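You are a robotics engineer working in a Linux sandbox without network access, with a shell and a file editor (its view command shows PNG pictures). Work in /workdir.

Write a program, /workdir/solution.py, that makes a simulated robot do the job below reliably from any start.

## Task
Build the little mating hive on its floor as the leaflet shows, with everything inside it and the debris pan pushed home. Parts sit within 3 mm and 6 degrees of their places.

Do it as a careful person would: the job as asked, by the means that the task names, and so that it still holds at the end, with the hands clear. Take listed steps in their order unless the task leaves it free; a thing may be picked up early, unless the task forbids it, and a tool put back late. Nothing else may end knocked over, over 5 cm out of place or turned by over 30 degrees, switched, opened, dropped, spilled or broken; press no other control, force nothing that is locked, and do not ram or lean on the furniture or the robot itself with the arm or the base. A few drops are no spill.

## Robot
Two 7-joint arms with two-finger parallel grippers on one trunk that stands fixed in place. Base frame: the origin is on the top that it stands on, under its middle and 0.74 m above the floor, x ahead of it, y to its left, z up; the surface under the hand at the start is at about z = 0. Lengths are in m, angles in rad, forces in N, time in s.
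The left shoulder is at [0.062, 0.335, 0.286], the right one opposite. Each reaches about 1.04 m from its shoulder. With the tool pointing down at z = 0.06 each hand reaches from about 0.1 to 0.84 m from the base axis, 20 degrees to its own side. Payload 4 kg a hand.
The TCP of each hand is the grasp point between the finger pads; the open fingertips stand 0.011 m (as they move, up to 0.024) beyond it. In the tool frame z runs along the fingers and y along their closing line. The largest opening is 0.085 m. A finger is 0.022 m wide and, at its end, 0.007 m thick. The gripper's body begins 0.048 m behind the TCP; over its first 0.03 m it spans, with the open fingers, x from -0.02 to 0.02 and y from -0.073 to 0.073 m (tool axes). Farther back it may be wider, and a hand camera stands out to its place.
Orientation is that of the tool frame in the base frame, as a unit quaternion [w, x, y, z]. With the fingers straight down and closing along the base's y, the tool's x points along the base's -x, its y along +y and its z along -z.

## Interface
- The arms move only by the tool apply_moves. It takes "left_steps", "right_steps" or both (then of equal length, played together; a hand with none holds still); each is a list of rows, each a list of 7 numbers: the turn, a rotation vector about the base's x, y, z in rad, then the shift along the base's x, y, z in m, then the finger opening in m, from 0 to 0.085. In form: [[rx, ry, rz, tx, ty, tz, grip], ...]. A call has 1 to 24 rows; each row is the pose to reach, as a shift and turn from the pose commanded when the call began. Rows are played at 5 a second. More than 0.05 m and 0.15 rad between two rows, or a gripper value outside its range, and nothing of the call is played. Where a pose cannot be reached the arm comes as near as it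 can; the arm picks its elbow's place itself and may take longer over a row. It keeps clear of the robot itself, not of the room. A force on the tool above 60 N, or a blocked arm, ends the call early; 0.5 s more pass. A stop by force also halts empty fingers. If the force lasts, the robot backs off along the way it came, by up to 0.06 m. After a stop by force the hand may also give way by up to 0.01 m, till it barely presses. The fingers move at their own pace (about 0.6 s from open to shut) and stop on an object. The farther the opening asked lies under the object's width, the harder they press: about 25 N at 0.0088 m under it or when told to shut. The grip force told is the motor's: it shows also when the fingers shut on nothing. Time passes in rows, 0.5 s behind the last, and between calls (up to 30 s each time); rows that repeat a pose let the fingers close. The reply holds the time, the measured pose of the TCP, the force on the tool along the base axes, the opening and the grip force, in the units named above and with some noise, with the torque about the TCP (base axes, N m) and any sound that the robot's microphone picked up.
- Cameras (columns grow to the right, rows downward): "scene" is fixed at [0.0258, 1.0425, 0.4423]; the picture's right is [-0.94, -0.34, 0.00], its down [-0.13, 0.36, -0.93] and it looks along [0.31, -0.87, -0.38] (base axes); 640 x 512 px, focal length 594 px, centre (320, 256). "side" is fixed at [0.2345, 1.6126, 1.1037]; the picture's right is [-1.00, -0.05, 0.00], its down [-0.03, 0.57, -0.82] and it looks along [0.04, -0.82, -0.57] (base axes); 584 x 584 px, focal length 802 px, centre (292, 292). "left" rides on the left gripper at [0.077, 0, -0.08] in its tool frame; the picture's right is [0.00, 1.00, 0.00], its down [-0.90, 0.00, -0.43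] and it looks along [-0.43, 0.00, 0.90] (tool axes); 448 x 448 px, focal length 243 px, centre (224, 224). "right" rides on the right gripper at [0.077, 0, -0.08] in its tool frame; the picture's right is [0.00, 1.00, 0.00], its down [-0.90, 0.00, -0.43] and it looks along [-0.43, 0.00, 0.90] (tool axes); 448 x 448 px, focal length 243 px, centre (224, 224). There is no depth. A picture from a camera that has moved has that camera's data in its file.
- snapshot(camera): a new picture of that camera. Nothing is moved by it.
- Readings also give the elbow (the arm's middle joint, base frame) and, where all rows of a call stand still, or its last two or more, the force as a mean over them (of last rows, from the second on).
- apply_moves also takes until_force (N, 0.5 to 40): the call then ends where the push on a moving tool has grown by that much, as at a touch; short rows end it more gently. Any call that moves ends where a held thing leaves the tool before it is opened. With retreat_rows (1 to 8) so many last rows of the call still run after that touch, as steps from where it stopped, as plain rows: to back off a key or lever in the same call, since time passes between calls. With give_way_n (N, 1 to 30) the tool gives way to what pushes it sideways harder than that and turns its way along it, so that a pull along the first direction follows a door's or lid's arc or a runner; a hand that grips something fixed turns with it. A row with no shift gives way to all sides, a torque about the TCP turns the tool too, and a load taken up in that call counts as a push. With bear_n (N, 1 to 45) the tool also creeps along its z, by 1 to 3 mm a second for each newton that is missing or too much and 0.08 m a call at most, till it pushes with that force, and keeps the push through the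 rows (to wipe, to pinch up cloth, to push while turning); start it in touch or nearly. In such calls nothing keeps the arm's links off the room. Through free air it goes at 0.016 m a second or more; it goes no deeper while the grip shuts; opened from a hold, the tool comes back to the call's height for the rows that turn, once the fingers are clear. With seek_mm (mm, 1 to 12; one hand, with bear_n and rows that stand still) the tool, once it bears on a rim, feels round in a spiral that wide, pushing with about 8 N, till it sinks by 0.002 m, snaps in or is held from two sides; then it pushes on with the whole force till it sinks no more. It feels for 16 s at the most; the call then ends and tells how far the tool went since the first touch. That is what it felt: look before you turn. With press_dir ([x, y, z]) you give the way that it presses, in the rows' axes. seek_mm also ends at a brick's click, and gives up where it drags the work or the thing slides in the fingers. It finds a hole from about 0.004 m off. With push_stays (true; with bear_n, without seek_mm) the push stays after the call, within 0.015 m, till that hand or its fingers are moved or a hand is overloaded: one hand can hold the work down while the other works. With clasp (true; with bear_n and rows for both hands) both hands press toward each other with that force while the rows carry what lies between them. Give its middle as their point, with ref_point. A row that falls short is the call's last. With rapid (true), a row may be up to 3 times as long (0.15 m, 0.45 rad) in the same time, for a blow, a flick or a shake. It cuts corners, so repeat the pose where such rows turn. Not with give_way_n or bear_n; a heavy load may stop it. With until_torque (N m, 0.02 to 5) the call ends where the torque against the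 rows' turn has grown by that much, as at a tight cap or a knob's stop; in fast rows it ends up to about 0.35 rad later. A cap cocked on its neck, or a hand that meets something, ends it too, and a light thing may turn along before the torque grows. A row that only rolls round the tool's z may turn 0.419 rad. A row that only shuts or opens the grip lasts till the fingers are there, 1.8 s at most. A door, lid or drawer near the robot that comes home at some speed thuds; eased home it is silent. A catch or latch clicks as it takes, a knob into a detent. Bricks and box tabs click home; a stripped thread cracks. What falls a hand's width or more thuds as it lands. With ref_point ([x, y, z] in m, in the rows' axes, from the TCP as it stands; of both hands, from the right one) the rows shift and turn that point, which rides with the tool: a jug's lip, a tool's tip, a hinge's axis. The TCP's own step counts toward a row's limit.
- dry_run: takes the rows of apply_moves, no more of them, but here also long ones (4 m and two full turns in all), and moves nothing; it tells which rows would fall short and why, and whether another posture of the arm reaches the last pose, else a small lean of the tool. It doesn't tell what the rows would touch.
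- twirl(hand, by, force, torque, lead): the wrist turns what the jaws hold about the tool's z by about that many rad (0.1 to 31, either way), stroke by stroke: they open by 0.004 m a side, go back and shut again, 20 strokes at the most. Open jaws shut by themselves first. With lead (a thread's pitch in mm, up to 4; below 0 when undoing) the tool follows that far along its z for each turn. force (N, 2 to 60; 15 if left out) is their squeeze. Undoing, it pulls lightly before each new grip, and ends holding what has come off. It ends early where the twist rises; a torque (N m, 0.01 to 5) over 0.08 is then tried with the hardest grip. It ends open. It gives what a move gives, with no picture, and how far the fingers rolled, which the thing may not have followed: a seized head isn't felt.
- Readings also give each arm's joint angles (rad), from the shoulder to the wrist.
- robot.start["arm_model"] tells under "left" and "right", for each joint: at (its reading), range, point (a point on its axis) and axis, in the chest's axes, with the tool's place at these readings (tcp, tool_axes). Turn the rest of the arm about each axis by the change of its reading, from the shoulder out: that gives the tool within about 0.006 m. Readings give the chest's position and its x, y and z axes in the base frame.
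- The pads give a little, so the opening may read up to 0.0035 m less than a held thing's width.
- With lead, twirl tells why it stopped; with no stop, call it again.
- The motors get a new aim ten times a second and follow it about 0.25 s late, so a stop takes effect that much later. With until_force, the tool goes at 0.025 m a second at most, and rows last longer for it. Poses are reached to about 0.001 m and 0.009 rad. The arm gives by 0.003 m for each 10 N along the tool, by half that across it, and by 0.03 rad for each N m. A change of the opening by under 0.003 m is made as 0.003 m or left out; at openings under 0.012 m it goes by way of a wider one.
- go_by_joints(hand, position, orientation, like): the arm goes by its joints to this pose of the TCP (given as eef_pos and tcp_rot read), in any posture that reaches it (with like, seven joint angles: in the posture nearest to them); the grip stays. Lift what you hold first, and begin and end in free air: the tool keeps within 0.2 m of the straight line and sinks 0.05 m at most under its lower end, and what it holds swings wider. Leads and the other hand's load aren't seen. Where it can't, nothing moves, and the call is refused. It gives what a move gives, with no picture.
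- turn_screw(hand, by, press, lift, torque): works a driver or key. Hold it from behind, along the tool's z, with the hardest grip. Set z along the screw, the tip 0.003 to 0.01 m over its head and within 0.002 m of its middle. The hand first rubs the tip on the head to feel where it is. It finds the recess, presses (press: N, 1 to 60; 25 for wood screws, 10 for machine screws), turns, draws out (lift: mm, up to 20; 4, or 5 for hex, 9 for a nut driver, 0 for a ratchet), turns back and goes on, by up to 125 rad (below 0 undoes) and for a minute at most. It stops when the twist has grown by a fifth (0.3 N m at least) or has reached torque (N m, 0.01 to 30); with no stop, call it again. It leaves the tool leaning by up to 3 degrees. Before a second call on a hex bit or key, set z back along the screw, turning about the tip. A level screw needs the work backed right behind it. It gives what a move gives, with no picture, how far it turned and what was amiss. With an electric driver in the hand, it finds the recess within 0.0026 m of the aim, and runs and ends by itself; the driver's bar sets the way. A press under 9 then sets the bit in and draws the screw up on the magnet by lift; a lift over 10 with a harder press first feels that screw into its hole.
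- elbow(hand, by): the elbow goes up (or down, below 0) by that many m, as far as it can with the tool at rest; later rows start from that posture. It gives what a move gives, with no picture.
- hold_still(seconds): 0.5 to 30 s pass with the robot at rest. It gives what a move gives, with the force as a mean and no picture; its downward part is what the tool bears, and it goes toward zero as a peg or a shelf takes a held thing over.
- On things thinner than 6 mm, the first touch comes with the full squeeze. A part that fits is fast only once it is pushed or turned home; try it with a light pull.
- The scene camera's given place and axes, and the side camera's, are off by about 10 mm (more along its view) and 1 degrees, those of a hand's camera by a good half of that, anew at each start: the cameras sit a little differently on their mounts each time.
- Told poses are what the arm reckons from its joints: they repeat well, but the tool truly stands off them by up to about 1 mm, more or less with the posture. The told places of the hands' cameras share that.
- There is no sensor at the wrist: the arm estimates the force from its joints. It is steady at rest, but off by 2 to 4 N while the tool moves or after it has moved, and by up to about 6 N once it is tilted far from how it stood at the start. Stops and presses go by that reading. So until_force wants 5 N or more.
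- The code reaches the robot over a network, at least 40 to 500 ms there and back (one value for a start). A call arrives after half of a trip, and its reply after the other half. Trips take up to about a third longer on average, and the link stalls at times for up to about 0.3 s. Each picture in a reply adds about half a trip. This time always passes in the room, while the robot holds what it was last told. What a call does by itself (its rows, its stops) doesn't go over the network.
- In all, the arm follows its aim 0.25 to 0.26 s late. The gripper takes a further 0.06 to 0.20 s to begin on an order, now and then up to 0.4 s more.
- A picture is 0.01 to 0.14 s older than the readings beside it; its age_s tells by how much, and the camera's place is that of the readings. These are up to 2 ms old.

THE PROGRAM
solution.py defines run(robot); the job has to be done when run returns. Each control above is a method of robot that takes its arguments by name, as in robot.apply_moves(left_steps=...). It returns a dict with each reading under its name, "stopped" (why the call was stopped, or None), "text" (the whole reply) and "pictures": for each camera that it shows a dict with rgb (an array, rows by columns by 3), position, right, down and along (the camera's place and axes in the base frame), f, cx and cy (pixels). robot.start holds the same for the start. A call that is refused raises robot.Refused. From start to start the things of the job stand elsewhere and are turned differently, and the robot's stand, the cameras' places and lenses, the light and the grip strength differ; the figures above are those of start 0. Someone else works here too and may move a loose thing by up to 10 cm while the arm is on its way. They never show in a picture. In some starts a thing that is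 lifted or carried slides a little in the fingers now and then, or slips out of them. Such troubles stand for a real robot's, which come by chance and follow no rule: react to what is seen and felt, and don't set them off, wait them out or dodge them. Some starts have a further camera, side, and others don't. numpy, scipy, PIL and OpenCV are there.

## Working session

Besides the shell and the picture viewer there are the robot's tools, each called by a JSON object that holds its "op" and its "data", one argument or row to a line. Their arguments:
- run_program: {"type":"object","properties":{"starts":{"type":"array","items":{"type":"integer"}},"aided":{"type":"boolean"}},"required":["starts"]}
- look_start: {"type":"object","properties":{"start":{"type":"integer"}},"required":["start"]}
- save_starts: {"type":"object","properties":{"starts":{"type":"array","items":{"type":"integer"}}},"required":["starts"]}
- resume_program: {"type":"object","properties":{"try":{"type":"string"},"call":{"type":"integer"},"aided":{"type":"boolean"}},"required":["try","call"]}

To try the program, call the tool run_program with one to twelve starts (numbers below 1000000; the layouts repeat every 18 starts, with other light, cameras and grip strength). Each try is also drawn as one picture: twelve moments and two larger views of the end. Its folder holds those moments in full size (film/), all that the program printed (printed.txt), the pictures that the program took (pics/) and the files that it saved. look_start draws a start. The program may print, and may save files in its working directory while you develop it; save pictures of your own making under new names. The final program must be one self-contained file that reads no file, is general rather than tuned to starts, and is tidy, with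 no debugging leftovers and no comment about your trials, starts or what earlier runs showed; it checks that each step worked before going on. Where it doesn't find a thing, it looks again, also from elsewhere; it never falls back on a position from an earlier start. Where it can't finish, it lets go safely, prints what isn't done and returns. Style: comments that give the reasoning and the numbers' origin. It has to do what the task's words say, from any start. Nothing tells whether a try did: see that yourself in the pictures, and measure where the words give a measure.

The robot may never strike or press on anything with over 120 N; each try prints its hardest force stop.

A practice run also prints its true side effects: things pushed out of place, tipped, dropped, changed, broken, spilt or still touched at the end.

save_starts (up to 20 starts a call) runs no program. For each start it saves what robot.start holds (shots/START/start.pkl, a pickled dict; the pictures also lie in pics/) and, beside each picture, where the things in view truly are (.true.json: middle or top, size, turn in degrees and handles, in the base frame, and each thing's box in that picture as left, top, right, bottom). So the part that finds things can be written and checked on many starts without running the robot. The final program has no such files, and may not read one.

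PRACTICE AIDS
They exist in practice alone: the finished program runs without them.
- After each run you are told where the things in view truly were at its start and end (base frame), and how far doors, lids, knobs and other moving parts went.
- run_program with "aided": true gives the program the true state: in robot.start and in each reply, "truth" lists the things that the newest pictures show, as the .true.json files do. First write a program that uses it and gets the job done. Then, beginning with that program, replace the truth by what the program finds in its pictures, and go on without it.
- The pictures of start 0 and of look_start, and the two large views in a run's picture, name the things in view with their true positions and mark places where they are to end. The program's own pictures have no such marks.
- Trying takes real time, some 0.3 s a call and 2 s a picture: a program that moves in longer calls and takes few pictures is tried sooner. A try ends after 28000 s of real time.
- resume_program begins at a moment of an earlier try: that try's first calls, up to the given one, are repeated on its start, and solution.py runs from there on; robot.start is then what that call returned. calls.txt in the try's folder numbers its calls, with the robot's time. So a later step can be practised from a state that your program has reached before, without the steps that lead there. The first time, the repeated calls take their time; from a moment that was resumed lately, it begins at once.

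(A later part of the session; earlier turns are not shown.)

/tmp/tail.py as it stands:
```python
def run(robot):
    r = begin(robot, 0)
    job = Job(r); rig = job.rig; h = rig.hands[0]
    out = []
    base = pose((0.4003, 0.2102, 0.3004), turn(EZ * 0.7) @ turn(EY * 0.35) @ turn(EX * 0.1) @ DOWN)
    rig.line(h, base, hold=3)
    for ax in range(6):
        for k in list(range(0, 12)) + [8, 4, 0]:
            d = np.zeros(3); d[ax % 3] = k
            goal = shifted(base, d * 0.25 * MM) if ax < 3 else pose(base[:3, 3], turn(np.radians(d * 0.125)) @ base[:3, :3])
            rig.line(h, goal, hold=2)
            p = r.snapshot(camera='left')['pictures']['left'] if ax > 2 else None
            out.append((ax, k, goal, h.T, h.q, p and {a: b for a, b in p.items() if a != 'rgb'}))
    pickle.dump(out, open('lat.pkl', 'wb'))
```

{"op": "run_program", "data": {
  "starts": [216,217,219,220,221,223]
}}

```text
start 216: the program ran to its end; ended at 1758 s after 874 calls; force stops 0; side effects: none; picture: runs/033_start216/film.png
truly, at the start (base frame, m): hive floor middle [0.215, 0.003, 0.067], turned -96.0 degrees; debris pan middle [0.434, -0.05, 0.014], turned -172.0 degrees; notched side wall middle [0.294, 0.271, 0.058], turned -73.0 degrees; notched side wall middle [0.336, 0.284, 0.058], turned -73.0 degrees; entrance wall middle [0.209, 0.245, 0.058], turned -73.0 degrees; end wall middle [0.252, 0.258, 0.058], turned -73.0 degrees; wax frame middle [0.268, -0.276, 0.051], turned -95.0 degrees; wax frame middle [0.272, -0.23, 0.051], turned -95.0 degrees; wax frame middle [0.276, -0.184, 0.051], turned -95.0 degrees; queen excluder middle [0.264, -0.322, 0.057], turned -95.0 degrees; feeder middle [0.419, -0.348, 0.04], turned -87.0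 degrees; bee candy middle [0.148, -0.403, 0.017], turned 115.0 degrees; crown board middle [0.516, 0.369, 0.011], turned -78.0 degrees; queen cell middle [0.207, 0.49, 0.022], turned -45.0 degrees; entrance block middle [0.387, 0.61, 0.012], turned -5.0 degrees; hive roof middle [0.454, -0.533, 0.029], turned -177.0 degrees
truly, at the end (base frame, m): hive floor middle [0.382, 0.1, 0.067], turned 15.0 degrees; debris pan middle [0.404, 0.082, 0.018], turned 15.0 degrees; notched side wall middle [0.383, 0.16, 0.076], turned 15.0 degrees; notched side wall middle [0.413, 0.048, 0.076], turned 15.0 degrees; entrance wall middle [0.303, 0.079, 0.076], turned 105.0 degrees; end wall middle [0.492, 0.13, 0.076], turned 105.0 degrees; wax frame middle [0.334, 0.087, 0.082], turned -165.0 degrees; wax frame middle [0.366, 0.095, 0.082], turned -165.0 degrees; wax frame middle [0.398, 0.104, 0.082], turned -165.0 degrees; queen excluder middle [0.422, 0.111, 0.076], turned -165.0 degrees; feeder middle [0.454, 0.12, 0.066], turned -165.0 degrees; bee candy middle [0.454, 0.12, 0.047], turned 17.0 degrees; crown board middle [0.398, 0.104, 0.137], turned 15.0 degrees; queen cell middle [0.35, 0.09, 0.124], turned -90.0 degrees; entrance block middle [0.291, 0.076, 0.038], turned -165.0 degrees; hive roof middle [0.397, 0.103, 0.147], turned 15.0 degrees
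Trying again: the feeder has moved.
The hive is built.

start 217: the program ran to its end; ended at 1605 s after 847 calls; force stops 0; side effects: none; picture: runs/033_start217/film.png
truly, at the start (base frame, m): hive floor middle [0.243, 0.09, 0.067], turned 87.0 degrees; debris pan middle [0.448, 0.322, 0.014], turned -95.0 degrees; notched side wall middle [0.264, 0.388, 0.058], turned -94.0 degrees; notched side wall middle [0.308, 0.385, 0.058], turned -94.0 degrees; entrance wall middle [0.176, 0.394, 0.058], turned -94.0 degrees; end wall middle [0.22, 0.391, 0.058], turned -94.0 degrees; wax frame middle [0.231, -0.194, 0.051], turned -97.0 degrees; wax frame middle [0.237, -0.148, 0.051], turned -97.0 degrees; wax frame middle [0.243, -0.103, 0.051], turned -97.0 degrees; queen excluder middle [0.226, -0.24, 0.057], turned -97.0 degrees; feeder middle [0.404, -0.157, 0.04], turned -4.0 degrees; bee candy middle [0.026, -0.139, 0.017], turned 146.0 degrees; crown board middle [0.417, 0.634, 0.011], turned 85.0 degrees; queen cell middle [0.395, 0.429, 0.022], turned 115.0 degrees; entrance block middle [0.205, 0.581, 0.012], turned -60.0 degrees; hive roof middle [0.53, -0.422, 0.029], turned -108.0 degrees
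truly, at the end (base frame, m): hive floor middle [0.242, 0.09, 0.067], turned 87.0 degrees; debris pan middle [0.266, 0.106, 0.018], turned 87.0 degrees; notched side wall middle [0.301, 0.103, 0.076], turned 87.0 degrees; notched side wall middle [0.186, 0.109, 0.076], turned 87.0 degrees; entrance wall middle [0.238, 0.008, 0.076], turned 177.0 degrees; end wall middle [0.248, 0.204, 0.076], turned 177.0 degrees; wax frame middle [0.24, 0.04, 0.082], turned -93.0 degrees; wax frame middle [0.241, 0.073, 0.082], turned -93.0 degrees; wax frame middle [0.243, 0.106, 0.082], turned -93.0 degrees; queen excluder middle [0.243, 0.13, 0.076], turned -93.0 degrees; feeder middle [0.246, 0.165, 0.066], turned -93.0 degrees; bee candy middle [0.248, 0.166, 0.047], turned 90.0 degrees; crown board middle [0.243, 0.107, 0.137], turned 87.0 degrees; queen cell middle [0.241, 0.057, 0.124], turned -44.0 degrees; entrance block middle [0.237, -0.003, 0.038], turned 87.0 degrees; hive roof middle [0.241, 0.106, 0.147], turned -93.0 degrees
Trying again: the debris pan isn't where it was.
Trying again: the crown board sits 2.7 mm and 1 degrees off its place.
Trying again: the roof sits 3.0 mm and 0 degrees off its place.
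The hive is built.

start 219: the program ran to its end; ended at 1725 s after 906 calls; force stops 0; side effects: none; picture: runs/033_start219/film.png
truly, at the start (base frame, m): hive floor middle [0.487, -0.157, 0.067], turned -99.0 degrees; debris pan middle [0.401, 0.112, 0.014], turned -85.0 degrees; notched side wall middle [0.184, -0.137, 0.058], turned -12.0 degrees; notched side wall middle [0.192, -0.094, 0.058], turned -12.0 degrees; entrance wall middle [0.166, -0.223, 0.058], turned -12.0 degrees; end wall middle [0.175, -0.18, 0.058], turned -12.0 degrees; wax frame middle [0.745, -0.169, 0.051], turned -6.0 degrees; wax frame middle [0.699, -0.164, 0.051], turned -6.0 degrees; wax frame middle [0.653, -0.159, 0.051], turned -6.0 degrees; queen excluder middle [0.79, -0.174, 0.057], turned -6.0 degrees; feeder middle [0.717, 0.069, 0.04], turned 80.0 degrees; bee candy middle [0.608, 0.046, 0.017], turned 87.0 degrees; crown board middle [0.163, 0.082, 0.011], turned 108.0 degrees; queen cell middle [-0.122, -0.056, 0.022], turned 43.0 degrees; entrance block middle [0.03, -0.239, 0.012], turned -179.0 degrees; hive roof middle [0.912, -0.014, 0.029], turned -88.0 degrees
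truly, at the end (base frame, m): hive floor middle [0.467, -0.097, 0.067], turned -166.0 degrees; debris pan middle [0.446, -0.079, 0.018], turned -166.0 degrees; notched side wall middle [0.465, -0.158, 0.076], turned -166.0 degrees; notched side wall middle [0.437, -0.045, 0.076], turned -166.0 degrees; entrance wall middle [0.546, -0.077, 0.076], turned 104.0 degrees; end wall middle [0.356, -0.126, 0.076], turned -76.0 degrees; wax frame middle [0.515, -0.085, 0.082], turned -166.0 degrees; wax frame middle [0.483, -0.092, 0.082], turned -165.0 degrees; wax frame middle [0.451, -0.101, 0.082], turned -166.0 degrees; queen excluder middle [0.428, -0.108, 0.076], turned 15.0 degrees; feeder middle [0.394, -0.115, 0.066], turned 14.0 degrees; bee candy middle [0.394, -0.117, 0.047], turned 16.0 degrees; crown board middle [0.451, -0.101, 0.137], turned -165.0 degrees; entrance block middle [0.558, -0.073, 0.038], turned 14.0 degrees; hive roof middle [0.45, -0.1, 0.147], turned -166.0 degrees
The hive is built.

start 220: the program ran to its end; ended at 1939 s after 896 calls; force stops 0; side effects: none; picture: runs/033_start220/film.png
truly, at the start (base frame, m): hive floor middle [0.475, 0.086, 0.067], turned -13.0 degrees; debris pan middle [0.614, -0.123, 0.014], turned 120.0 degrees; notched side wall middle [0.732, 0.179, 0.058], turned 179.0 degrees; notched side wall middle [0.732, 0.135, 0.058], turned 179.0 degrees; entrance wall middle [0.734, 0.267, 0.058], turned 179.0 degrees; end wall middle [0.733, 0.223, 0.058], turned 179.0 degrees; wax frame middle [0.145, 0.164, 0.051], turned 175.0 degrees; wax frame middle [0.191, 0.16, 0.051], turned 175.0 degrees; wax frame middle [0.237, 0.156, 0.051], turned 175.0 degrees; queen excluder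 middle [0.1, 0.168, 0.057], turned 175.0 degrees; feeder middle [0.348, -0.08, 0.04], turned -159.0 degrees; bee candy middle [-0.049, 0.165, 0.017], turned 115.0 degrees; crown board middle [0.903, -0.041, 0.011], turned 88.0 degrees; queen cell middle [0.514, 0.323, 0.022], turned 69.0 degrees; entrance block middle [0.933, 0.242, 0.012], turned 38.0 degrees; hive roof middle [0.013, -0.189, 0.029], turned 2.0 degrees
truly, at the end (base frame, m): hive floor middle [0.475, 0.087, 0.067], turned -13.0 degrees; debris pan middle [0.485, 0.062, 0.018], turned -13.0 degrees; notched side wall middle [0.478, 0.027, 0.076], turned -13.0 degrees; notched side wall middle [0.504, 0.14, 0.076], turned -13.0 degrees; entrance wall middle [0.396, 0.106, 0.076], turned 77.0 degrees; end wall middle [0.587, 0.062, 0.076], turned 77.0 degrees; wax frame middle [0.427, 0.099, 0.082], turned -13.0 degrees; wax frame middle [0.459, 0.092, 0.082], turned -13.0 degrees; wax frame middle [0.491, 0.085, 0.082], turned -13.0 degrees; queen excluder middle [0.515, 0.078, 0.076], turned 167.0 degrees; feeder middle [0.548, 0.071, 0.066], turned -13.0 degrees; bee candy middle [0.548, 0.07, 0.047], turned 167.0 degrees; crown board middle [0.491, 0.083, 0.137], turned -13.0 degrees; queen cell middle [0.443, 0.094, 0.124], turned 63.0 degrees; entrance block middle [0.384, 0.11, 0.038], turned 167.0 degrees; hive roof middle [0.492, 0.084, 0.147], turned -13.0 degrees
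Trying again: the candy lay 1.8 mm off the feeder's middle.
The hive is built.

start 221: the program ran to its end; ended at 1716 s after 865 calls; force stops 0; side effects: none; picture: runs/033_start221/film.png
truly, at the start (base frame, m): hive floor middle [0.225, -0.116, 0.067], turned 96.0 degrees; debris pan middle [0.486, -0.08, 0.014], turned -86.0 degrees; notched side wall middle [0.224, 0.146, 0.058], turned -101.0 degrees; notched side wall middle [0.267, 0.138, 0.058], turned -101.0 degrees; entrance wall middle [0.137, 0.162, 0.058], turned -101.0 degrees; end wall middle [0.181, 0.154, 0.058], turned -101.0 degrees; wax frame middle [0.232, -0.373, 0.051], turned -90.0 degrees; wax frame middle [0.232, -0.327, 0.051], turned -90.0 degrees; wax frame middle [0.232, -0.281, 0.051], turned -90.0 degrees; queen excluder middle [0.232, -0.419, 0.057], turned -90.0 degrees; feeder middle [0.434, -0.397, 0.04], turned 77.0 degrees; bee candy middle [0.07, -0.205, 0.017], turned 161.0 degrees; crown board middle [0.532, 0.288, 0.011], turned -143.0 degrees; queen cell middle [0.187, 0.387, 0.022], turned 73.0 degrees; entrance block middle [0.22, 0.525, 0.012], turned 2.0 degrees; hive roof middle [0.447, -0.657, 0.029], turned -2.0 degrees
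truly, at the end (base frame, m): hive floor middle [0.225, -0.116, 0.067], turned 96.0 degrees; debris pan middle [0.246, -0.097, 0.018], turned 96.0 degrees; notched side wall middle [0.281, -0.094, 0.076], turned 96.0 degrees; notched side wall middle [0.166, -0.105, 0.076], turned 96.0 degrees; entrance wall middle [0.234, -0.197, 0.076], turned 6.0 degrees; end wall middle [0.213, -0.002, 0.076], turned -174.0 degrees; wax frame middle [0.226, -0.133, 0.082], turned -84.0 degrees; wax frame middle [0.23, -0.165, 0.082], turned -85.0 degrees; wax frame middle [0.224, -0.1, 0.082], turned -84.0 degrees; queen excluder middle [0.221, -0.076, 0.076], turned -84.0 degrees; feeder middle [0.218, -0.041, 0.066], turned 96.0 degrees; bee candy middle [0.218, -0.041, 0.047], turned -82.0 degrees; crown board middle [0.223, -0.099, 0.137], turned 96.0 degrees; queen cell middle [0.229, -0.149, 0.124], turned -135.0 degrees; entrance block middle [0.234, -0.208, 0.038], turned -84.0 degrees; hive roof middle [0.223, -0.099, 0.147], turned -84.0 degrees
Trying again: the candy lay 2.5 mm off the feeder's middle.
Trying again: the roof has moved.
The hive is built.

start 223: the program ran to its end; ended at 1800 s after 855 calls; force stops 0; side effects: none; picture: runs/033_start223/film.png
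truly, at the start (base frame, m): hive floor middle [0.44, 0.098, 0.067], turned -89.0 degrees; debris pan middle [0.432, -0.15, 0.014], turned 178.0 degrees; notched side wall middle [0.662, 0.162, 0.058], turned -179.0 degrees; notched side wall middle [0.663, 0.118, 0.058], turned -179.0 degrees; entrance wall middle [0.66, 0.25, 0.058], turned -179.0 degrees; end wall middle [0.661, 0.206, 0.058], turned -179.0 degrees; wax frame middle [0.241, 0.104, 0.051], turned 177.0 degrees; wax frame middle [0.287, 0.102, 0.051], turned 177.0 degrees; wax frame middle [0.333, 0.099, 0.051], turned 177.0 degrees; queen excluder middle [0.195, 0.107, 0.057], turned 177.0 degrees; feeder middle [0.376, 0.327, 0.04], turned -48.0 degrees; bee candy middle [-0.138, 0.194, 0.017], turned -42.0 degrees; crown board middle [0.889, -0.003, 0.011], turned 105.0 degrees; queen cell middle [0.979, 0.148, 0.022], turned 149.0 degrees; entrance block middle [1.006, 0.016, 0.012], turned 5.0 degrees; hive roof middle [0.209, -0.12, 0.029], turned -11.0 degrees
truly, at the end (base frame, m): hive floor middle [0.491, 0.022, 0.067], turned -180.0 degrees; debris pan middle [0.475, 0.045, 0.018], turned -180.0 degrees; notched side wall middle [0.475, -0.036, 0.076], turned -180.0 degrees; notched side wall middle [0.474, 0.08, 0.076], turned -180.0 degrees; entrance wall middle [0.573, 0.023, 0.076], turned -90.0 degrees; end wall middle [0.377, 0.021, 0.076], turned 90.0 degrees; wax frame middle [0.508, 0.022, 0.082], turned 0.0 degrees; wax frame middle [0.475, 0.021, 0.082], turned 0.0 degrees; wax frame middle [0.541, 0.022, 0.082], turned 1.0 degrees; queen excluder middle [0.45, 0.022, 0.076], turned 0.0 degrees; feeder middle [0.417, 0.022, 0.066], turned -180.0 degrees; bee candy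 middle [0.418, 0.022, 0.047], turned 0.0 degrees; crown board middle [0.474, 0.021, 0.137], turned -180.0 degrees; queen cell middle [0.524, 0.021, 0.124], turned -147.0 degrees; entrance block middle [0.584, 0.023, 0.038], turned -180.0 degrees; hive roof middle [0.474, 0.021, 0.147], turned 0.0 degrees
The hive is built.
```

```bash
cd /workdir; ls runs/033_start219; ls dev; cmp solution.py runs/033_start219/solution.py 2>&1 | head -2
```

```text
calls.txt
film
film.png
pics
printed.txt
solution.py
b.sh
base.py
bev.py
cfg.txt
col.py
colplot.py
ed.py
ev.py
exp.py
fall.py
final.py
hook.py
kf.py
kf2.py
kin.py
layouts.py
meas.py
mk.sh
mo.py
models.py
n.sh
off.py
pics.py
ref.py
replay.py
rooms.pkl
s.sh
sheet.py
sv.py
tail.py
tail_catch.py
tail_old.py
tail_resume.py
tr.py
```

```bash
cd /workdir; cat dev/sheet.py | head -30; ls runs/033_start219/pics | tail -24
```

```text
import sys, glob, os, cv2, numpy as np
run, a, b = sys.argv[1], int(sys.argv[2]), int(sys.argv[3]); sc = float(sys.argv[4]) if len(sys.argv) > 4 else 0.6; cols = int(sys.argv[5]) if len(sys.argv) > 5 else 6
fs = sorted((int(os.path.basename(f).split('_')[0]), f) for f in glob.glob(f'/workdir/runs/{run}/pics/*.png'))
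calls = [int(l.split()[0]) for l in open(f'/workdir/runs/{run}/calls.txt') if 'snapshot' in l]
fs = [f for n, f in fs if n > 0]
ims = []
for c, f in zip(calls, fs):
    if a <= c <= b:
        im = cv2.imread(f); im = (255 * (im / 255.) ** 0.75).astype(np.uint8); im = cv2.resize(im, None, fx=sc, fy=sc, interpolation=cv2.INTER_AREA)
        cv2.putText(im, f'{c} {os.path.basename(f)[:-4]}', (3, 14), 0, 0.45, (0, 255, 255), 1); ims.append(im)
h, w = ims[0].shape[:2]; W = np.zeros(((len(ims) + cols - 1) // cols * (h + 2), cols * (w + 2), 3), np.uint8)
for k, i in enumerate(ims): W[k // cols * (h + 2):][:h, k % cols * (w + 2):][:, :w] = i
cv2.imwrite('/tmp/s.png', W); print(len(calls), len(fs), len(ims))
906_right.json
906_right.png
909_right.json
909_right.png
915_right.json
915_right.png
921_right.json
921_right.png
923_left.json
923_left.png
927_right.json
927_right.png
930_left.json
930_left.png
937_left.json
937_left.png
947_right.json
947_right.png
949_left.json
949_left.png
956_right.json
956_right.png
958_left.json
958_left.png
```

View /workdir/runs/033_start219/film.png

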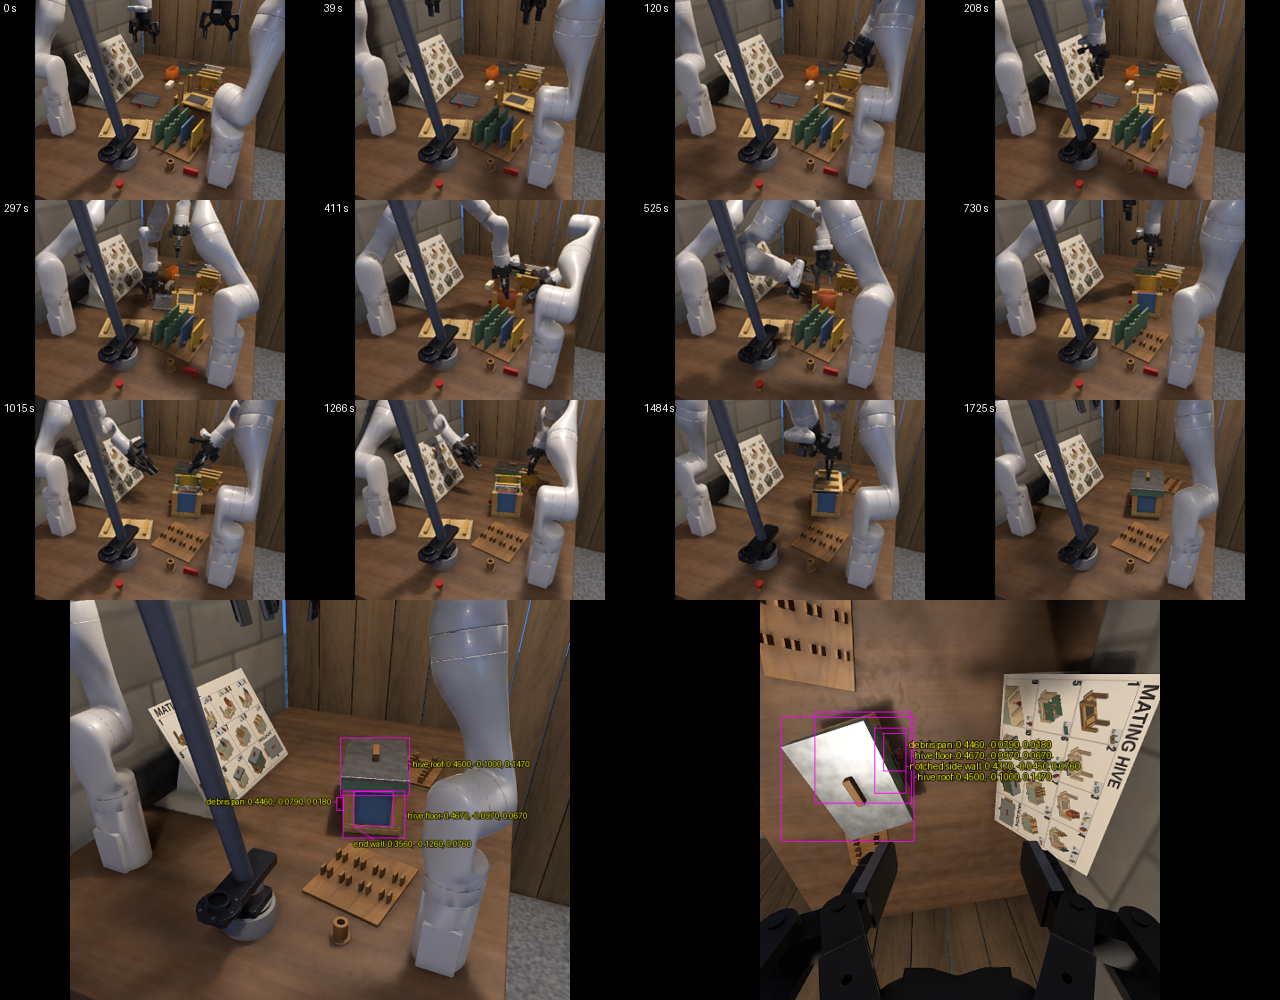

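```bash
cd /workdir; python3 dev/sheet.py 033_start219 820 890 0.6 5
```

```text
199 199 14
```

View /tmp/s.png

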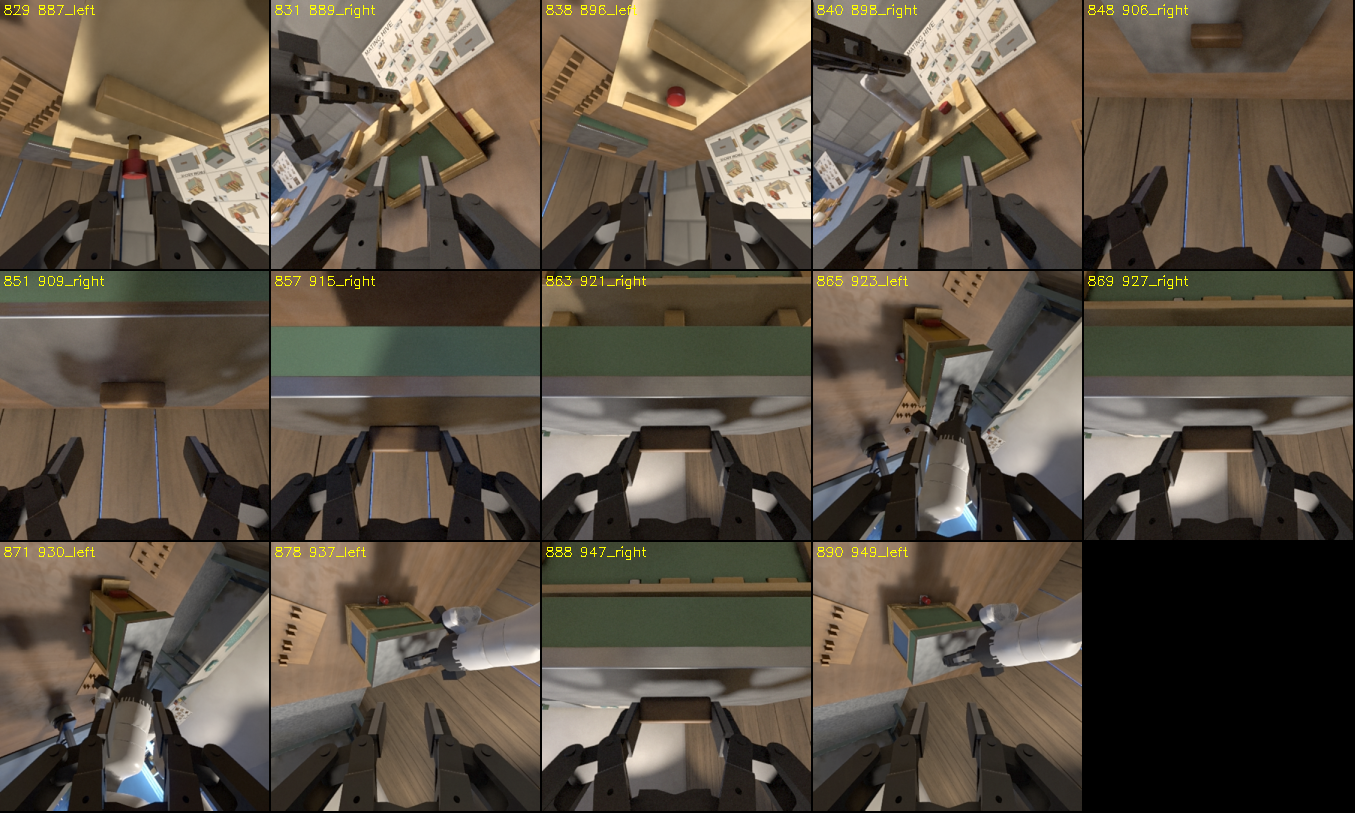

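{"op": "run_program", "data": {
  "starts": [225,227,228,230,231,232]
}}

```text
start 225: the program ran to its end; ended at 1819 s after 881 calls; force stops 0; side effects: none; picture: runs/034_start225/film.png
truly, at the start (base frame, m): hive floor middle [0.213, 0.01, 0.067], turned 96.0 degrees; debris pan middle [0.403, -0.046, 0.014], turned -164.0 degrees; notched side wall middle [0.237, 0.291, 0.058], turned -92.0 degrees; notched side wall middle [0.281, 0.289, 0.058], turned -92.0 degrees; entrance wall middle [0.149, 0.294, 0.058], turned -92.0 degrees; end wall middle [0.193, 0.292, 0.058], turned -92.0 degrees; wax frame middle [0.236, -0.284, 0.051], turned -92.0 degrees; wax frame middle [0.238, -0.238, 0.051], turned -92.0 degrees; wax frame middle [0.239, -0.192, 0.051], turned -92.0 degrees; queen excluder middle [0.234, -0.33, 0.057], turned -92.0 degrees; feeder middle [0.433, -0.246, 0.04], turned -73.0 degrees; bee candy middle [0.377, -0.335, 0.017], turned -109.0 degrees; crown board middle [0.386, 0.548, 0.011], turned 142.0 degrees; queen cell middle [0.508, 0.377, 0.022], turned 67.0 degrees; entrance block middle [0.062, 0.43, 0.012], turned 21.0 degrees; hive roof middle [0.476, -0.514, 0.029], turned 137.0 degrees
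truly, at the end (base frame, m): hive floor middle [0.212, 0.009, 0.067], turned 96.0 degrees; debris pan middle [0.233, 0.028, 0.018], turned 96.0 degrees; notched side wall middle [0.153, 0.019, 0.076], turned 96.0 degrees; notched side wall middle [0.268, 0.032, 0.076], turned 96.0 degrees; entrance wall middle [0.221, -0.071, 0.076], turned 6.0 degrees; end wall middle [0.199, 0.123, 0.076], turned 6.0 degrees; wax frame middle [0.217, -0.04, 0.082], turned -84.0 degrees; wax frame middle [0.214, -0.007, 0.082], turned 96.0 degrees; wax frame middle [0.21, 0.026, 0.082], turned -84.0 degrees; queen excluder middle [0.208, 0.049, 0.076], turned -84.0 degrees; bee candy middle [0.203, 0.084, 0.047], turned 95.0 degrees; crown board middle [0.211, 0.026, 0.137], turned 96.0 degrees; queen cell middle [0.216, -0.024, 0.124], turned -8.0 degrees; entrance block middle [0.222, -0.084, 0.038], turned -84.0 degrees; hive roof middle [0.21, 0.025, 0.147], turned -84.0 degrees
Trying again: the candy lay 4.6 mm off the feeder's middle.
The hive is built.

start 227: the program ran to its end; ended at 2157 s after 1018 calls; force stops 0; side effects: none; picture: runs/034_start227/film.png
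truly, at the start (base frame, m): hive floor middle [0.446, 0.285, 0.067], turned 99.0 degrees; debris pan middle [0.673, -0.066, 0.014], turned 168.0 degrees; notched side wall middle [0.706, 0.154, 0.058], turned 155.0 degrees; notched side wall middle [0.687, 0.114, 0.058], turned 155.0 degrees; entrance wall middle [0.743, 0.234, 0.058], turned 155.0 degrees; end wall middle [0.724, 0.194, 0.058], turned 155.0 degrees; wax frame middle [0.222, 0.188, 0.051], turned -174.0 degrees; wax frame middle [0.268, 0.193, 0.051], turned -174.0 degrees; wax frame middle [0.314, 0.198, 0.051], turned -174.0 degrees; queen excluder middle [0.177, 0.182, 0.057], turned -174.0 degrees; feeder middle [0.048, 0.182, 0.04], turned 38.0 degrees; bee candy middle [-0.002, -0.112, 0.017], turned -152.0 degrees; crown board middle [0.99, -0.008, 0.011], turned 134.0 degrees; queen cell middle [0.975, 0.323, 0.022], turned -171.0 degrees; entrance block middle [1.048, 0.286, 0.012], turned 61.0 degrees; hive roof middle [0.202, -0.038, 0.029], turned 98.0 degrees
truly, at the end (base frame, m): hive floor middle [0.445, 0.285, 0.067], turned 99.0 degrees; debris pan middle [0.464, 0.305, 0.018], turned 99.0 degrees; notched side wall middle [0.385, 0.292, 0.076], turned 99.0 degrees; notched side wall middle [0.5, 0.31, 0.076], turned 99.0 degrees; entrance wall middle [0.458, 0.205, 0.076], turned 9.0 degrees; end wall middle [0.427, 0.398, 0.076], turned -170.0 degrees; wax frame middle [0.453, 0.236, 0.082], turned -81.0 degrees; wax frame middle [0.448, 0.269, 0.082], turned -81.0 degrees; wax frame middle [0.442, 0.301, 0.082], turned -81.0 degrees; queen excluder middle [0.439, 0.325, 0.076], turned 99.0 degrees; feeder middle [0.433, 0.359, 0.066], turned 99.0 degrees; bee candy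 middle [0.432, 0.359, 0.047], turned -81.0 degrees; crown board middle [0.442, 0.302, 0.137], turned 99.0 degrees; queen cell middle [0.45, 0.253, 0.124], turned -75.0 degrees; entrance block middle [0.46, 0.193, 0.038], turned -81.0 degrees; hive roof middle [0.442, 0.302, 0.147], turned -81.0 degrees
Trying again: the candy lay 2.9 mm off the feeder's middle.
Trying again: the candy lay 2.2 mm off the feeder's middle.
Trying again: the entrance wall didn't come up.
Trying again: the frame didn't come up.
The hive is built.

start 228: the program ran to its end; ended at 349 s after 88 calls; force stops 0; side effects: none; picture: runs/034_start228/film.png
truly, at the start (base frame, m): hive floor middle [0.119, 0.183, 0.067], turned 173.0 degrees; debris pan middle [0.328, 0.443, 0.014], turned 160.0 degrees; notched side wall middle [0.132, 0.512, 0.058], turned -88.0 degrees; notched side wall middle [0.176, 0.514, 0.058], turned -88.0 degrees; entrance wall middle [0.044, 0.509, 0.058], turned -88.0 degrees; end wall middle [0.088, 0.51, 0.058], turned -88.0 degrees; wax frame middle [0.173, -0.064, 0.051], turned -120.0 degrees; wax frame middle [0.196, -0.024, 0.051], turned -120.0 degrees; wax frame middle [0.218, 0.016, 0.051], turned -120.0 degrees; queen excluder middle [0.15, -0.104, 0.057], turned -120.0 degrees; feeder middle [-0.003, -0.205, 0.04], turned 67.0 degrees; bee candy middle [0.241, -0.301, 0.017], turned -179.0 degrees; crown board middle [0.435, 0.761, 0.011], turned 82.0 degrees; queen cell middle [0.232, 0.596, 0.022], turned 59.0 degrees; entrance block middle [0.274, 0.787, 0.012], turned 84.0 degrees; hive roof middle [0.471, -0.093, 0.029], turned 87.0 degrees
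truly, at the end (base frame, m): hive floor middle [0.212, 0.176, 0.067], turned 173.0 degrees; debris pan middle [0.335, 0.443, 0.014], turned 171.0 degrees; notched side wall middle [0.132, 0.512, 0.058], turned -88.0 degrees; notched side wall middle [0.176, 0.514, 0.058], turned -88.0 degrees; entrance wall middle [0.044, 0.509, 0.058], turned -88.0 degrees; end wall middle [0.088, 0.51, 0.058], turned -88.0 degrees; wax frame middle [0.173, -0.064, 0.051], turned -120.0 degrees; wax frame middle [0.196, -0.024, 0.051], turned -120.0 degrees; wax frame middle [0.218, 0.016, 0.051], turned -120.0 degrees; queen excluder middle [0.15, -0.104, 0.057], turned -120.0 degrees; feeder middle [-0.003, -0.205, 0.04], turned 67.0 degrees; bee candy middle [0.241, -0.301, 0.017], turned -179.0 degrees; crown board middle [0.435, 0.761, 0.011], turned 82.0 degrees; queen cell middle [0.232, 0.596, 0.022], turned 59.0 degrees; entrance block middle [0.274, 0.787, 0.012], turned 84.0 degrees; hive roof middle [0.471, -0.093, 0.029], turned 87.0 degrees
Trying again: the floor has moved.
Trying again: the floor has moved.
Trying again: no grip brings the debris pan to its place.
Trying again: no grip brings the debris pan to its place.
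Trying again: no grip brings the debris pan to its place.
Trying again: no grip brings the debris pan to its place.
Trying again: no grip brings the debris pan to its place.
Trying again: no grip brings the debris pan to its place.
Trying again: no grip brings the debris pan to its place.
Trying again: no grip brings the debris pan to its place.
Trying again: no grip brings the debris pan to its place.
Trying again: no grip brings the debris pan to its place.
Trying again: no grip brings the debris pan to its place.
Stopped: no grip brings the debris pan to its place.
Not in place: debris pan, feeder, candy, end wall, entrance wall, side wall, side wall, excluder, entrance block, frame, frame, frame, crown board, queen cell, roof.

start 230: the program ran to its end; ended at 2382 s after 1172 calls; force stops 0; side effects: none; picture: runs/034_start230/film.png
truly, at the start (base frame, m): hive floor middle [0.425, -0.134, 0.067], turned -111.0 degrees; debris pan middle [0.455, 0.115, 0.014], turned -82.0 degrees; notched side wall middle [0.228, 0.16, 0.058], turned -102.0 degrees; notched side wall middle [0.272, 0.15, 0.058], turned -102.0 degrees; entrance wall middle [0.142, 0.178, 0.058], turned -102.0 degrees; end wall middle [0.185, 0.169, 0.058], turned -102.0 degrees; wax frame middle [0.339, -0.438, 0.051], turned -97.0 degrees; wax frame middle [0.344, -0.392, 0.051], turned -97.0 degrees; wax frame middle [0.35, -0.346, 0.051], turned -97.0 degrees; queen excluder middle [0.333, -0.483, 0.057], turned -97.0 degrees; feeder middle [0.16, -0.356, 0.04], turned 14.0 degrees; bee candy middle [0.369, -0.707, 0.017], turned -61.0 degrees; crown board middle [0.44, 0.441, 0.011], turned 87.0 degrees; queen cell middle [0.278, 0.365, 0.022], turned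 -92.0 degrees; entrance block middle [0.157, 0.47, 0.012], turned 170.0 degrees; hive roof middle [0.117, -0.619, 0.029], turned -6.0 degrees
truly, at the end (base frame, m): hive floor middle [0.427, -0.135, 0.067], turned -111.0 degrees; debris pan middle [0.401, -0.143, 0.018], turned -111.0 degrees; notched side wall middle [0.367, -0.13, 0.076], turned -111.0 degrees; notched side wall middle [0.476, -0.171, 0.076], turned -111.0 degrees; entrance wall middle [0.456, -0.059, 0.076], turned 160.0 degrees; end wall middle [0.387, -0.242, 0.076], turned 159.0 degrees; wax frame middle [0.422, -0.151, 0.082], turned -111.0 degrees; wax frame middle [0.444, -0.088, 0.082], turned -110.0 degrees; wax frame middle [0.432, -0.119, 0.082], turned -111.0 degrees; queen excluder middle [0.413, -0.173, 0.076], turned 70.0 degrees; feeder middle [0.401, -0.206, 0.066], turned 70.0 degrees; bee candy middle [0.402, -0.206, 0.047], turned 72.0 degrees; crown board middle [0.422, -0.15, 0.137], turned -111.0 degrees; queen cell middle [0.44, -0.104, 0.124], turned -131.0 degrees; entrance block middle [0.46, -0.047, 0.038], turned -111.0 degrees; hive roof middle [0.421, -0.15, 0.147], turned -111.0 degrees
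Trying again: the debris pan has moved.
Trying again: the candy lay 2.0 mm off the feeder's middle.
Trying again: the side wall slid in the jaws.
Trying again: the left arm was stopped on its way (stopped (left hand): the held thing left the tool; the commanded pose is now the measured one).
Trying again: the right arm was stopped on its way (stopped (right hand): the held thing left the tool; the commanded pose is now the measured one).
Trying again: the frame met something on its way.
The hive is built.

start 231: the program ran to its end; ended at 2037 s after 1011 calls; force stops 0; side effects: none; picture: runs/034_start231/film.png
truly, at the start (base frame, m): hive floor middle [0.177, -0.004, 0.067], turned -73.0 degrees; debris pan middle [0.372, -0.019, 0.014], turned -93.0 degrees; notched side wall middle [0.249, 0.317, 0.058], turned -94.0 degrees; notched side wall middle [0.292, 0.313, 0.058], turned -94.0 degrees; entrance wall middle [0.161, 0.323, 0.058], turned -94.0 degrees; end wall middle [0.205, 0.32, 0.058], turned -94.0 degrees; wax frame middle [0.186, -0.296, 0.051], turned -90.0 degrees; wax frame middle [0.186, -0.25, 0.051], turned -90.0 degrees; wax frame middle [0.186, -0.204, 0.051], turned -90.0 degrees; queen excluder middle [0.187, -0.342, 0.057], turned -90.0 degrees; feeder middle [-0.008, -0.472, 0.04], turned -75.0 degrees; bee candy middle [0.212, -0.459, 0.017], turned -4.0 degrees; crown board middle [0.251, 0.558, 0.011], turned -177.0 degrees; queen cell middle [0.467, 0.324, 0.022], turned -80.0 degrees; entrance block middle [-0.059, 0.434, 0.012], turned -51.0 degrees; hive roof middle [0.362, -0.467, 0.029], turned 90.0 degrees
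truly, at the end (base frame, m): hive floor middle [0.207, -0.041, 0.067], turned 120.0 degrees; debris pan middle [0.218, -0.015, 0.018], turned 120.0 degrees; notched side wall middle [0.148, -0.056, 0.076], turned 120.0 degrees; notched side wall middle [0.248, 0.002, 0.076], turned 120.0 degrees; entrance wall middle [0.248, -0.111, 0.076], turned 30.0 degrees; end wall middle [0.149, 0.058, 0.076], turned 30.0 degrees; wax frame middle [0.231, -0.084, 0.082], turned 120.0 degrees; wax frame middle [0.215, -0.056, 0.082], turned 120.0 degrees; wax frame middle [0.199, -0.027, 0.082], turned 120.0 degrees; queen excluder middle [0.187, -0.006, 0.076], turned -59.0 degrees; feeder middle [0.169, 0.024, 0.066], turned 120.0 degrees; bee candy middle [0.169, 0.023, 0.047], turned -60.0 degrees; crown board middle [0.198, -0.026, 0.137], turned 120.0 degrees; queen cell middle [0.223, -0.069, 0.124], turned -134.0 degrees; entrance block middle [0.253, -0.123, 0.038], turned 120.0 degrees; hive roof middle [0.199, -0.027, 0.147], turned -60.0 degrees
The hive is built.

start 232: the program ran to its end; ended at 1747 s after 891 calls; force stops 0; side effects: none; picture: runs/034_start232/film.png
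truly, at the start (base frame, m): hive floor middle [0.37, -0.215, 0.067], turned 15.0 degrees; debris pan middle [0.461, 0.022, 0.014], turned -114.0 degrees; notched side wall middle [0.113, -0.132, 0.058], turned 0.0 degrees; notched side wall middle [0.113, -0.088, 0.058], turned 0.0 degrees; entrance wall middle [0.113, -0.22, 0.058], turned 0.0 degrees; end wall middle [0.113, -0.176, 0.058], turned 0.0 degrees; wax frame middle [0.717, -0.182, 0.051], turned -12.0 degrees; wax frame middle [0.672, -0.173, 0.051], turned -12.0 degrees; wax frame middle [0.627, -0.164, 0.051], turned -12.0 degrees; queen excluder middle [0.762, -0.192, 0.057], turned -12.0 degrees; feeder middle [0.706, 0.012, 0.04], turned -60.0 degrees; bee candy middle [0.82, -0.32, 0.017], turned 101.0 degrees; crown board middle [0.211, 0.053, 0.011], turned 10.0 degrees; queen cell middle [-0.082, -0.117, 0.022], turned -71.0 degrees; entrance block middle [-0.214, -0.247, 0.012], turned -82.0 degrees; hive roof middle [0.935, -0.027, 0.029], turned -79.0 degrees
truly, at the end (base frame, m): hive floor middle [0.37, -0.213, 0.067], turned 15.0 degrees; debris pan middle [0.391, -0.231, 0.018], turned 15.0 degrees; notched side wall middle [0.371, -0.153, 0.076], turned 15.0 degrees; notched side wall middle [0.401, -0.265, 0.076], turned 15.0 degrees; entrance wall middle [0.291, -0.234, 0.076], turned -75.0 degrees; end wall middle [0.481, -0.183, 0.076], turned 105.0 degrees; wax frame middle [0.322, -0.226, 0.082], turned -165.0 degrees; wax frame middle [0.354, -0.216, 0.082], turned -165.0 degrees; wax frame middle [0.386, -0.209, 0.082], turned -165.0 degrees; queen excluder middle [0.408, -0.203, 0.076], turned 15.0 degrees; feeder middle [0.442, -0.194, 0.066], turned -165.0 degrees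; bee candy middle [0.443, -0.193, 0.047], turned -164.0 degrees; crown board middle [0.386, -0.209, 0.137], turned 15.0 degrees; queen cell middle [0.338, -0.222, 0.124], turned 6.0 degrees; entrance block middle [0.279, -0.237, 0.038], turned 15.0 degrees; hive roof middle [0.386, -0.209, 0.147], turned -165.0 degrees
Trying again: the candy lay 1.8 mm off the feeder's middle.
Trying again: the candy lay 2.1 mm off the feeder's middle.
The hive is built.
```

```bash
cd /workdir; cat runs/034_start228/calls.txt | cut -c1-150 | sed -n 30,90p; cat dev/hook.py; cat dev/tail.py; cat dev/off.py | head -60
```

```text
30 92.4 s go_by_joints
31 93.5 s hold_still
32 93.6 s snapshot
33 103.2 s go_by_joints
34 104.3 s hold_still
35 104.4 s snapshot
36 110.5 s go_by_joints
37 124.5 s go_by_joints
38 125.6 s hold_still
39 125.7 s snapshot
40 137.3 s go_by_joints
41 138.3 s hold_still
42 138.4 s snapshot
43 170.1 s apply_moves
44 172.1 s go_by_joints
45 174.0 s go_by_joints
46 174.8 s apply_moves
47 175.9 s hold_still
48 176.0 s snapshot
49 182.4 s apply_moves
50 183.5 s hold_still
51 183.6 s snapshot
52 187.8 s apply_moves
53 216.2 s go_by_joints
54 217.4 s apply_moves
55 223.3 s go_by_joints
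56 224.1 s apply_moves
57 225.2 s hold_still
58 225.3 s snapshot
59 228.9 s apply_moves
60 232.0 s go_by_joints
61 233.1 s hold_still
62 233.2 s snapshot
63 236.2 s go_by_joints
64 237.3 s hold_still
65 237.4 s snapshot
66 242.8 s go_by_joints
67 243.9 s hold_still
68 244.0 s snapshot
69 275.7 s apply_moves
70 282.7 s go_by_joints
71 283.6 s apply_moves
72 284.6 s hold_still
73 284.7 s snapshot
74 289.9 s apply_moves
75 291.0 s hold_still
76 291.1 s snapshot
77 294.0 s apply_moves
78 295.4 s apply_moves
79 297.1 s apply_moves
80 298.9 s apply_moves
81 300.0 s hold_still
82 300.1 s snapshot
83 337.0 s apply_moves
84 338.4 s apply_moves
85 339.9 s apply_moves
86 341.1 s apply_moves
87 345.7 s go_by_joints
88 348.9 s go_by_joints

# ======== development hooks (not part of the final program) ========
import pickle, time, os, sys, io, traceback
np.set_printoptions(precision=4, suppress=True, linewidth=200)
_F = None; _J = [None]
def NOTE(*a):
    def f(x):
        if isinstance(x, np.ndarray) and x.shape == (4, 4): return '<%.1f %.1f %.1f yaw %.2f tilt %.2f>' % (*(x[:3, 3] * 1000), np.degrees(yaw_of(x)), np.degrees(np.arccos(min(1, abs(x[2, 2])))))
        if isinstance(x, (float, np.floating)): return '%.3g' % x
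        return str(x)
    if _F: _F.write('[%d] ' % _R.n + ' '.join(f(x) for x in a) + '\n'); _F.flush()
class Rec:
    def __init__(s, r, n=0):
        s.r = r; s.start = r.start; s.Refused = r.Refused; s.n = n; s.truth = {}; s.f = open('rec.pkl', 'wb')
        s.dump(('start', {}, {k: v for k, v in r.start.items() if k != 'pictures'}))
    def dump(s, x):
        if s.f: pickle.dump(x, s.f); s.f.flush()
    def __getattr__(s, name):
        def call(**kw):
            s.n += 1
            try: rep = getattr(s.r, name)(**kw)
            except s.Refused as e:
                s.n -= 1; NOTE('REFUSED', name, e, kw if name == 'go_by_joints' else ''); raise
            s.dump((name, kw, {**rep, 'pictures': {c: {k: v for k, v in p.items() if k != 'rgb'} for c, p in rep.get('pictures', {}).items()}}))
            if rep.get('stopped'): NOTE('stopped', name, rep['stopped'])
            if 'truth' in rep: s.truth = rep['truth']
            s.last = rep
            return rep
        return call
_SHAPES = {k: v for k, v in list(globals().items()) if isinstance(v, Shape)}
def save_job(job, name):
    class P(pickle.Pickler):
        def persistent_id(s, o):
            if isinstance(o, Rec): return 'robot'
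            if isinstance(o, Shape):
                for k, v in _SHAPES.items():
                    if v is o: return k
            if isinstance(o, type) and globals().get(o.__name__) is o: return o.__name__
    with open(name, 'wb') as f: P(f).dump(job)
def load_job(name, robot):
    class U(pickle.Unpickler):
        def persistent_load(s, k): return robot if k == 'robot' else globals()[k]
    _J[0] = U(open(name, 'rb')).load(); return _J[0]
def checkpoint(job, tag):
    NOTE('CHECKPOINT', tag, 'cpu %.0f' % time.process_time(), 'wall %.0f' % (time.time() - _T0)); save_job(job, 'ck_%d.pkl' % _R.n)
def begin(robot, n=0):
    global _F, _R, _T0
    _F = open('notes.txt', 'w'); _R = Rec(robot, n); _T0 = time.time()
    return _R
def _wrap():
    m, p, l = Job.measure, Rig.picture, Job.locate
    def picture(s, hand):
        v = p(s, hand); v.n = _R.n; return v
    def measure(s, views, part, host=GROUND, *a):
        if _F: save_job((s, [v.n for v in views], part, None if host is GROUND else host), 'm_%d.pkl' % _R.n)
        return m(s, views, part, host, *a)
    def locate(s, hand, part):
        if _F: save_job((s, [_R.n + 2], part, None), 'l_%d.pkl' % (_R.n + 2))
        return l(s, hand, part)
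    h = World.hunt
    def hunt(s, part, views, reach):
        if _F: save_job((_J[0], [v.n for v in views], part, None), 'h_%d.pkl' % _R.n)
        return h(s, part, views, reach)
    i = Job.__init__
    def init(s, robot): i(s, robot); _J[:] = [s]
    Job.measure, Rig.picture, Job.locate, World.hunt, Job.__init__ = measure, picture, locate, hunt, init
_wrap()
class _Over(Exception): pass
def run(robot):
    r = begin(robot, 0)
    persist = Job.recover
    def recover(s):
        if r.n > 1500: raise _Over('too many calls')
        persist(s)
    Job.recover = recover
    try:
        job = Job(r); job.persist(job.survey)
        for t in job.world.scene: NOTE('is', t.name, t.T)
        for h in job.rig.hands: NOTE(h.name, h.camera.error * 1000)
        checkpoint(job, 'survey')
        for step in STEPS:
            job.carry_out(step)
            checkpoint(job, 'after ' + job.built[-1].name)
        print('DONE', len(job.built))
    except Exception as e:
        NOTE(traceback.format_exc()); print('FAILED', e)
        save_job(job, 'fail.pkl')
    try: job.stand_back()
    except Exception as e: NOTE(traceback.format_exc())
"""offline helpers on top of the src modules"""
import sys,glob,pickle,time,os
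os.environ['OMP_NUM_THREADS']='1'
for f in sorted(glob.glob('/workdir/src/*.py')): exec(compile(open(f).read(),f,'exec'))
sys.path.insert(0,'/workdir/dev')
from layouts import things as true_things
np.set_printoptions(precision=4,suppress=True,linewidth=200)
SH={'hive floor':(FLOOR,(16.5,0)),'debris pan':(PAN,(0,13.5)),'notched side wall':(SIDE_WALL,(0,0)),'entrance wall':(ENTRANCE_WALL,(0,0)),'end wall':(END_WALL,(0,0)),'wax frame':(FRAME,(0,0)),'queen excluder':(EXCLUDER,(0,0)),'feeder':(FEEDER,(0,0)),'bee candy':(CANDY,(0,0)),'crown board':(CROWN,(0,0)),'queen cell':(CELL,(0,0)),'entrance block':(BLOCK,(0,0)),'hive roof':(ROOF,(0,0))}
def from_truth(ts):
    out=[]
    for t in ts:
        sh,o=SH[t['name']]; z=t['foot_top_z'][0]
        out.append(Thing(t['name'],sh,flat(*t['centre'][:2],np.radians(t['yaw']),z)@pose((o[0]*MM,o[1]*MM,0))))
    return out
def overlay(v,scene,sc=2,box=None,mask=True,only=None):
    im=cv2.resize(v.rgb,None,fx=sc,fy=sc,interpolation=cv2.INTER_CUBIC); im=(255*(im/255.)**0.75).astype(np.uint8)
    if mask:
        m=cv2.resize((v.robot<9).astype(np.uint8),None,fx=sc,fy=sc,interpolation=cv2.INTER_NEAREST)
        im[(m-cv2.erode(m,np.ones((3,3))))>0]=(255,0,255)
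    for t in (only or scene):
        e=v.edges_of(t,scene); p=v.pixels(carry(inverse(v.T)@t.T,e[:,:3]))
        for q in p: cv2.circle(im,tuple(int(round(x)) for x in (q+.5)*sc-.5),0 if sc<3 else 1,(0,255,255),-1)
    if box: im=im[box[1]*sc:box[3]*sc,box[0]*sc:box[2]*sc]
    return im
def save(ims,cols=2,name='/tmp/s.png'):
    h=max(i.shape[0] for i in ims); w=max(i.shape[1] for i in ims); rows=(len(ims)+cols-1)//cols
    W=np.zeros((rows*(h+4),cols*(w+4),3),np.uint8)
    for k,i in enumerate(ims): y,x=(k//cols)*(h+4),(k%cols)*(w+4); W[y:y+i.shape[0],x:x+i.shape[1]]=i
    cv2.imwrite(name,W[...,::-1])
def old_views(path,layout,cams=None):
    st=pickle.load(open(f'/workdir/shots/{layout}/start.pkl','rb')); arms={h:Arm(st,h) for h in HANDS}
    cams=cams or {h:Camera() for h in HANDS}; out=[]
    for l in pickle.load(open(path,'rb')):
        balls=np.vstack([POLE_BALLS]+[arms[h].balls(np.array(l['last'][h+'_joint angles']),l['last'][h+'_finger_gap'])[0] for h in HANDS])
        v=View(l['pic'],cams[l['hand']],balls); v.tag=l['tag']; v.hand=l['hand']; v.truth=l.get('truth'); v.tool=pose(*l['pose']); out.append(v)
    return out,cams
def groups():
    wr=Thing('wall rack',WALL_RACK,np.eye(4)); fr=Thing('frame rack',FRAME_RACK,np.eye(4))
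    return wr,fr
class FakeRobot:
    class Refused(Exception): pass
    def __init__(s,st): s.start=st
ROOMS={}
def true_world(L):
    W=World(); tr=from_truth(true_things(L)); used=[]
    for t in W.things:
        c=[x for x in tr if x.shape is t.shape and x not in used]
        if c and t.on is None: t.T=c[0].T
    W.wall_rack.T=[x for x in tr if x.shape is ENTRANCE_WALL][0].T@flat(0,.066,z=-.008)
    W.frame_rack.T=[x for x in tr if x.shape is EXCLUDER][0].T@flat(-.069,0,z=-.008)
    W.scene=[t for t in W.things if t not in (W.table,W.stand,W.room,W.leaflet)]
    if os.path.exists('/workdir/dev/rooms.pkl'):
        r=pickle.load(open('/workdir/dev/rooms.pkl','rb')).get(L)
        if r is not None:
            W.room.T=r[0]; W.scene+=[W.room,W.leaflet]
            if r[1] is not None: W.stand.T=r[1]; W.scene.append(W.stand)
    return W,Rig(FakeRobot(pickle.load(open(f'/workdir/shots/{L}/start.pkl','rb'))),W)
class KinRobot:
    """kinematics only"""
    class Refused(Exception): pass
```

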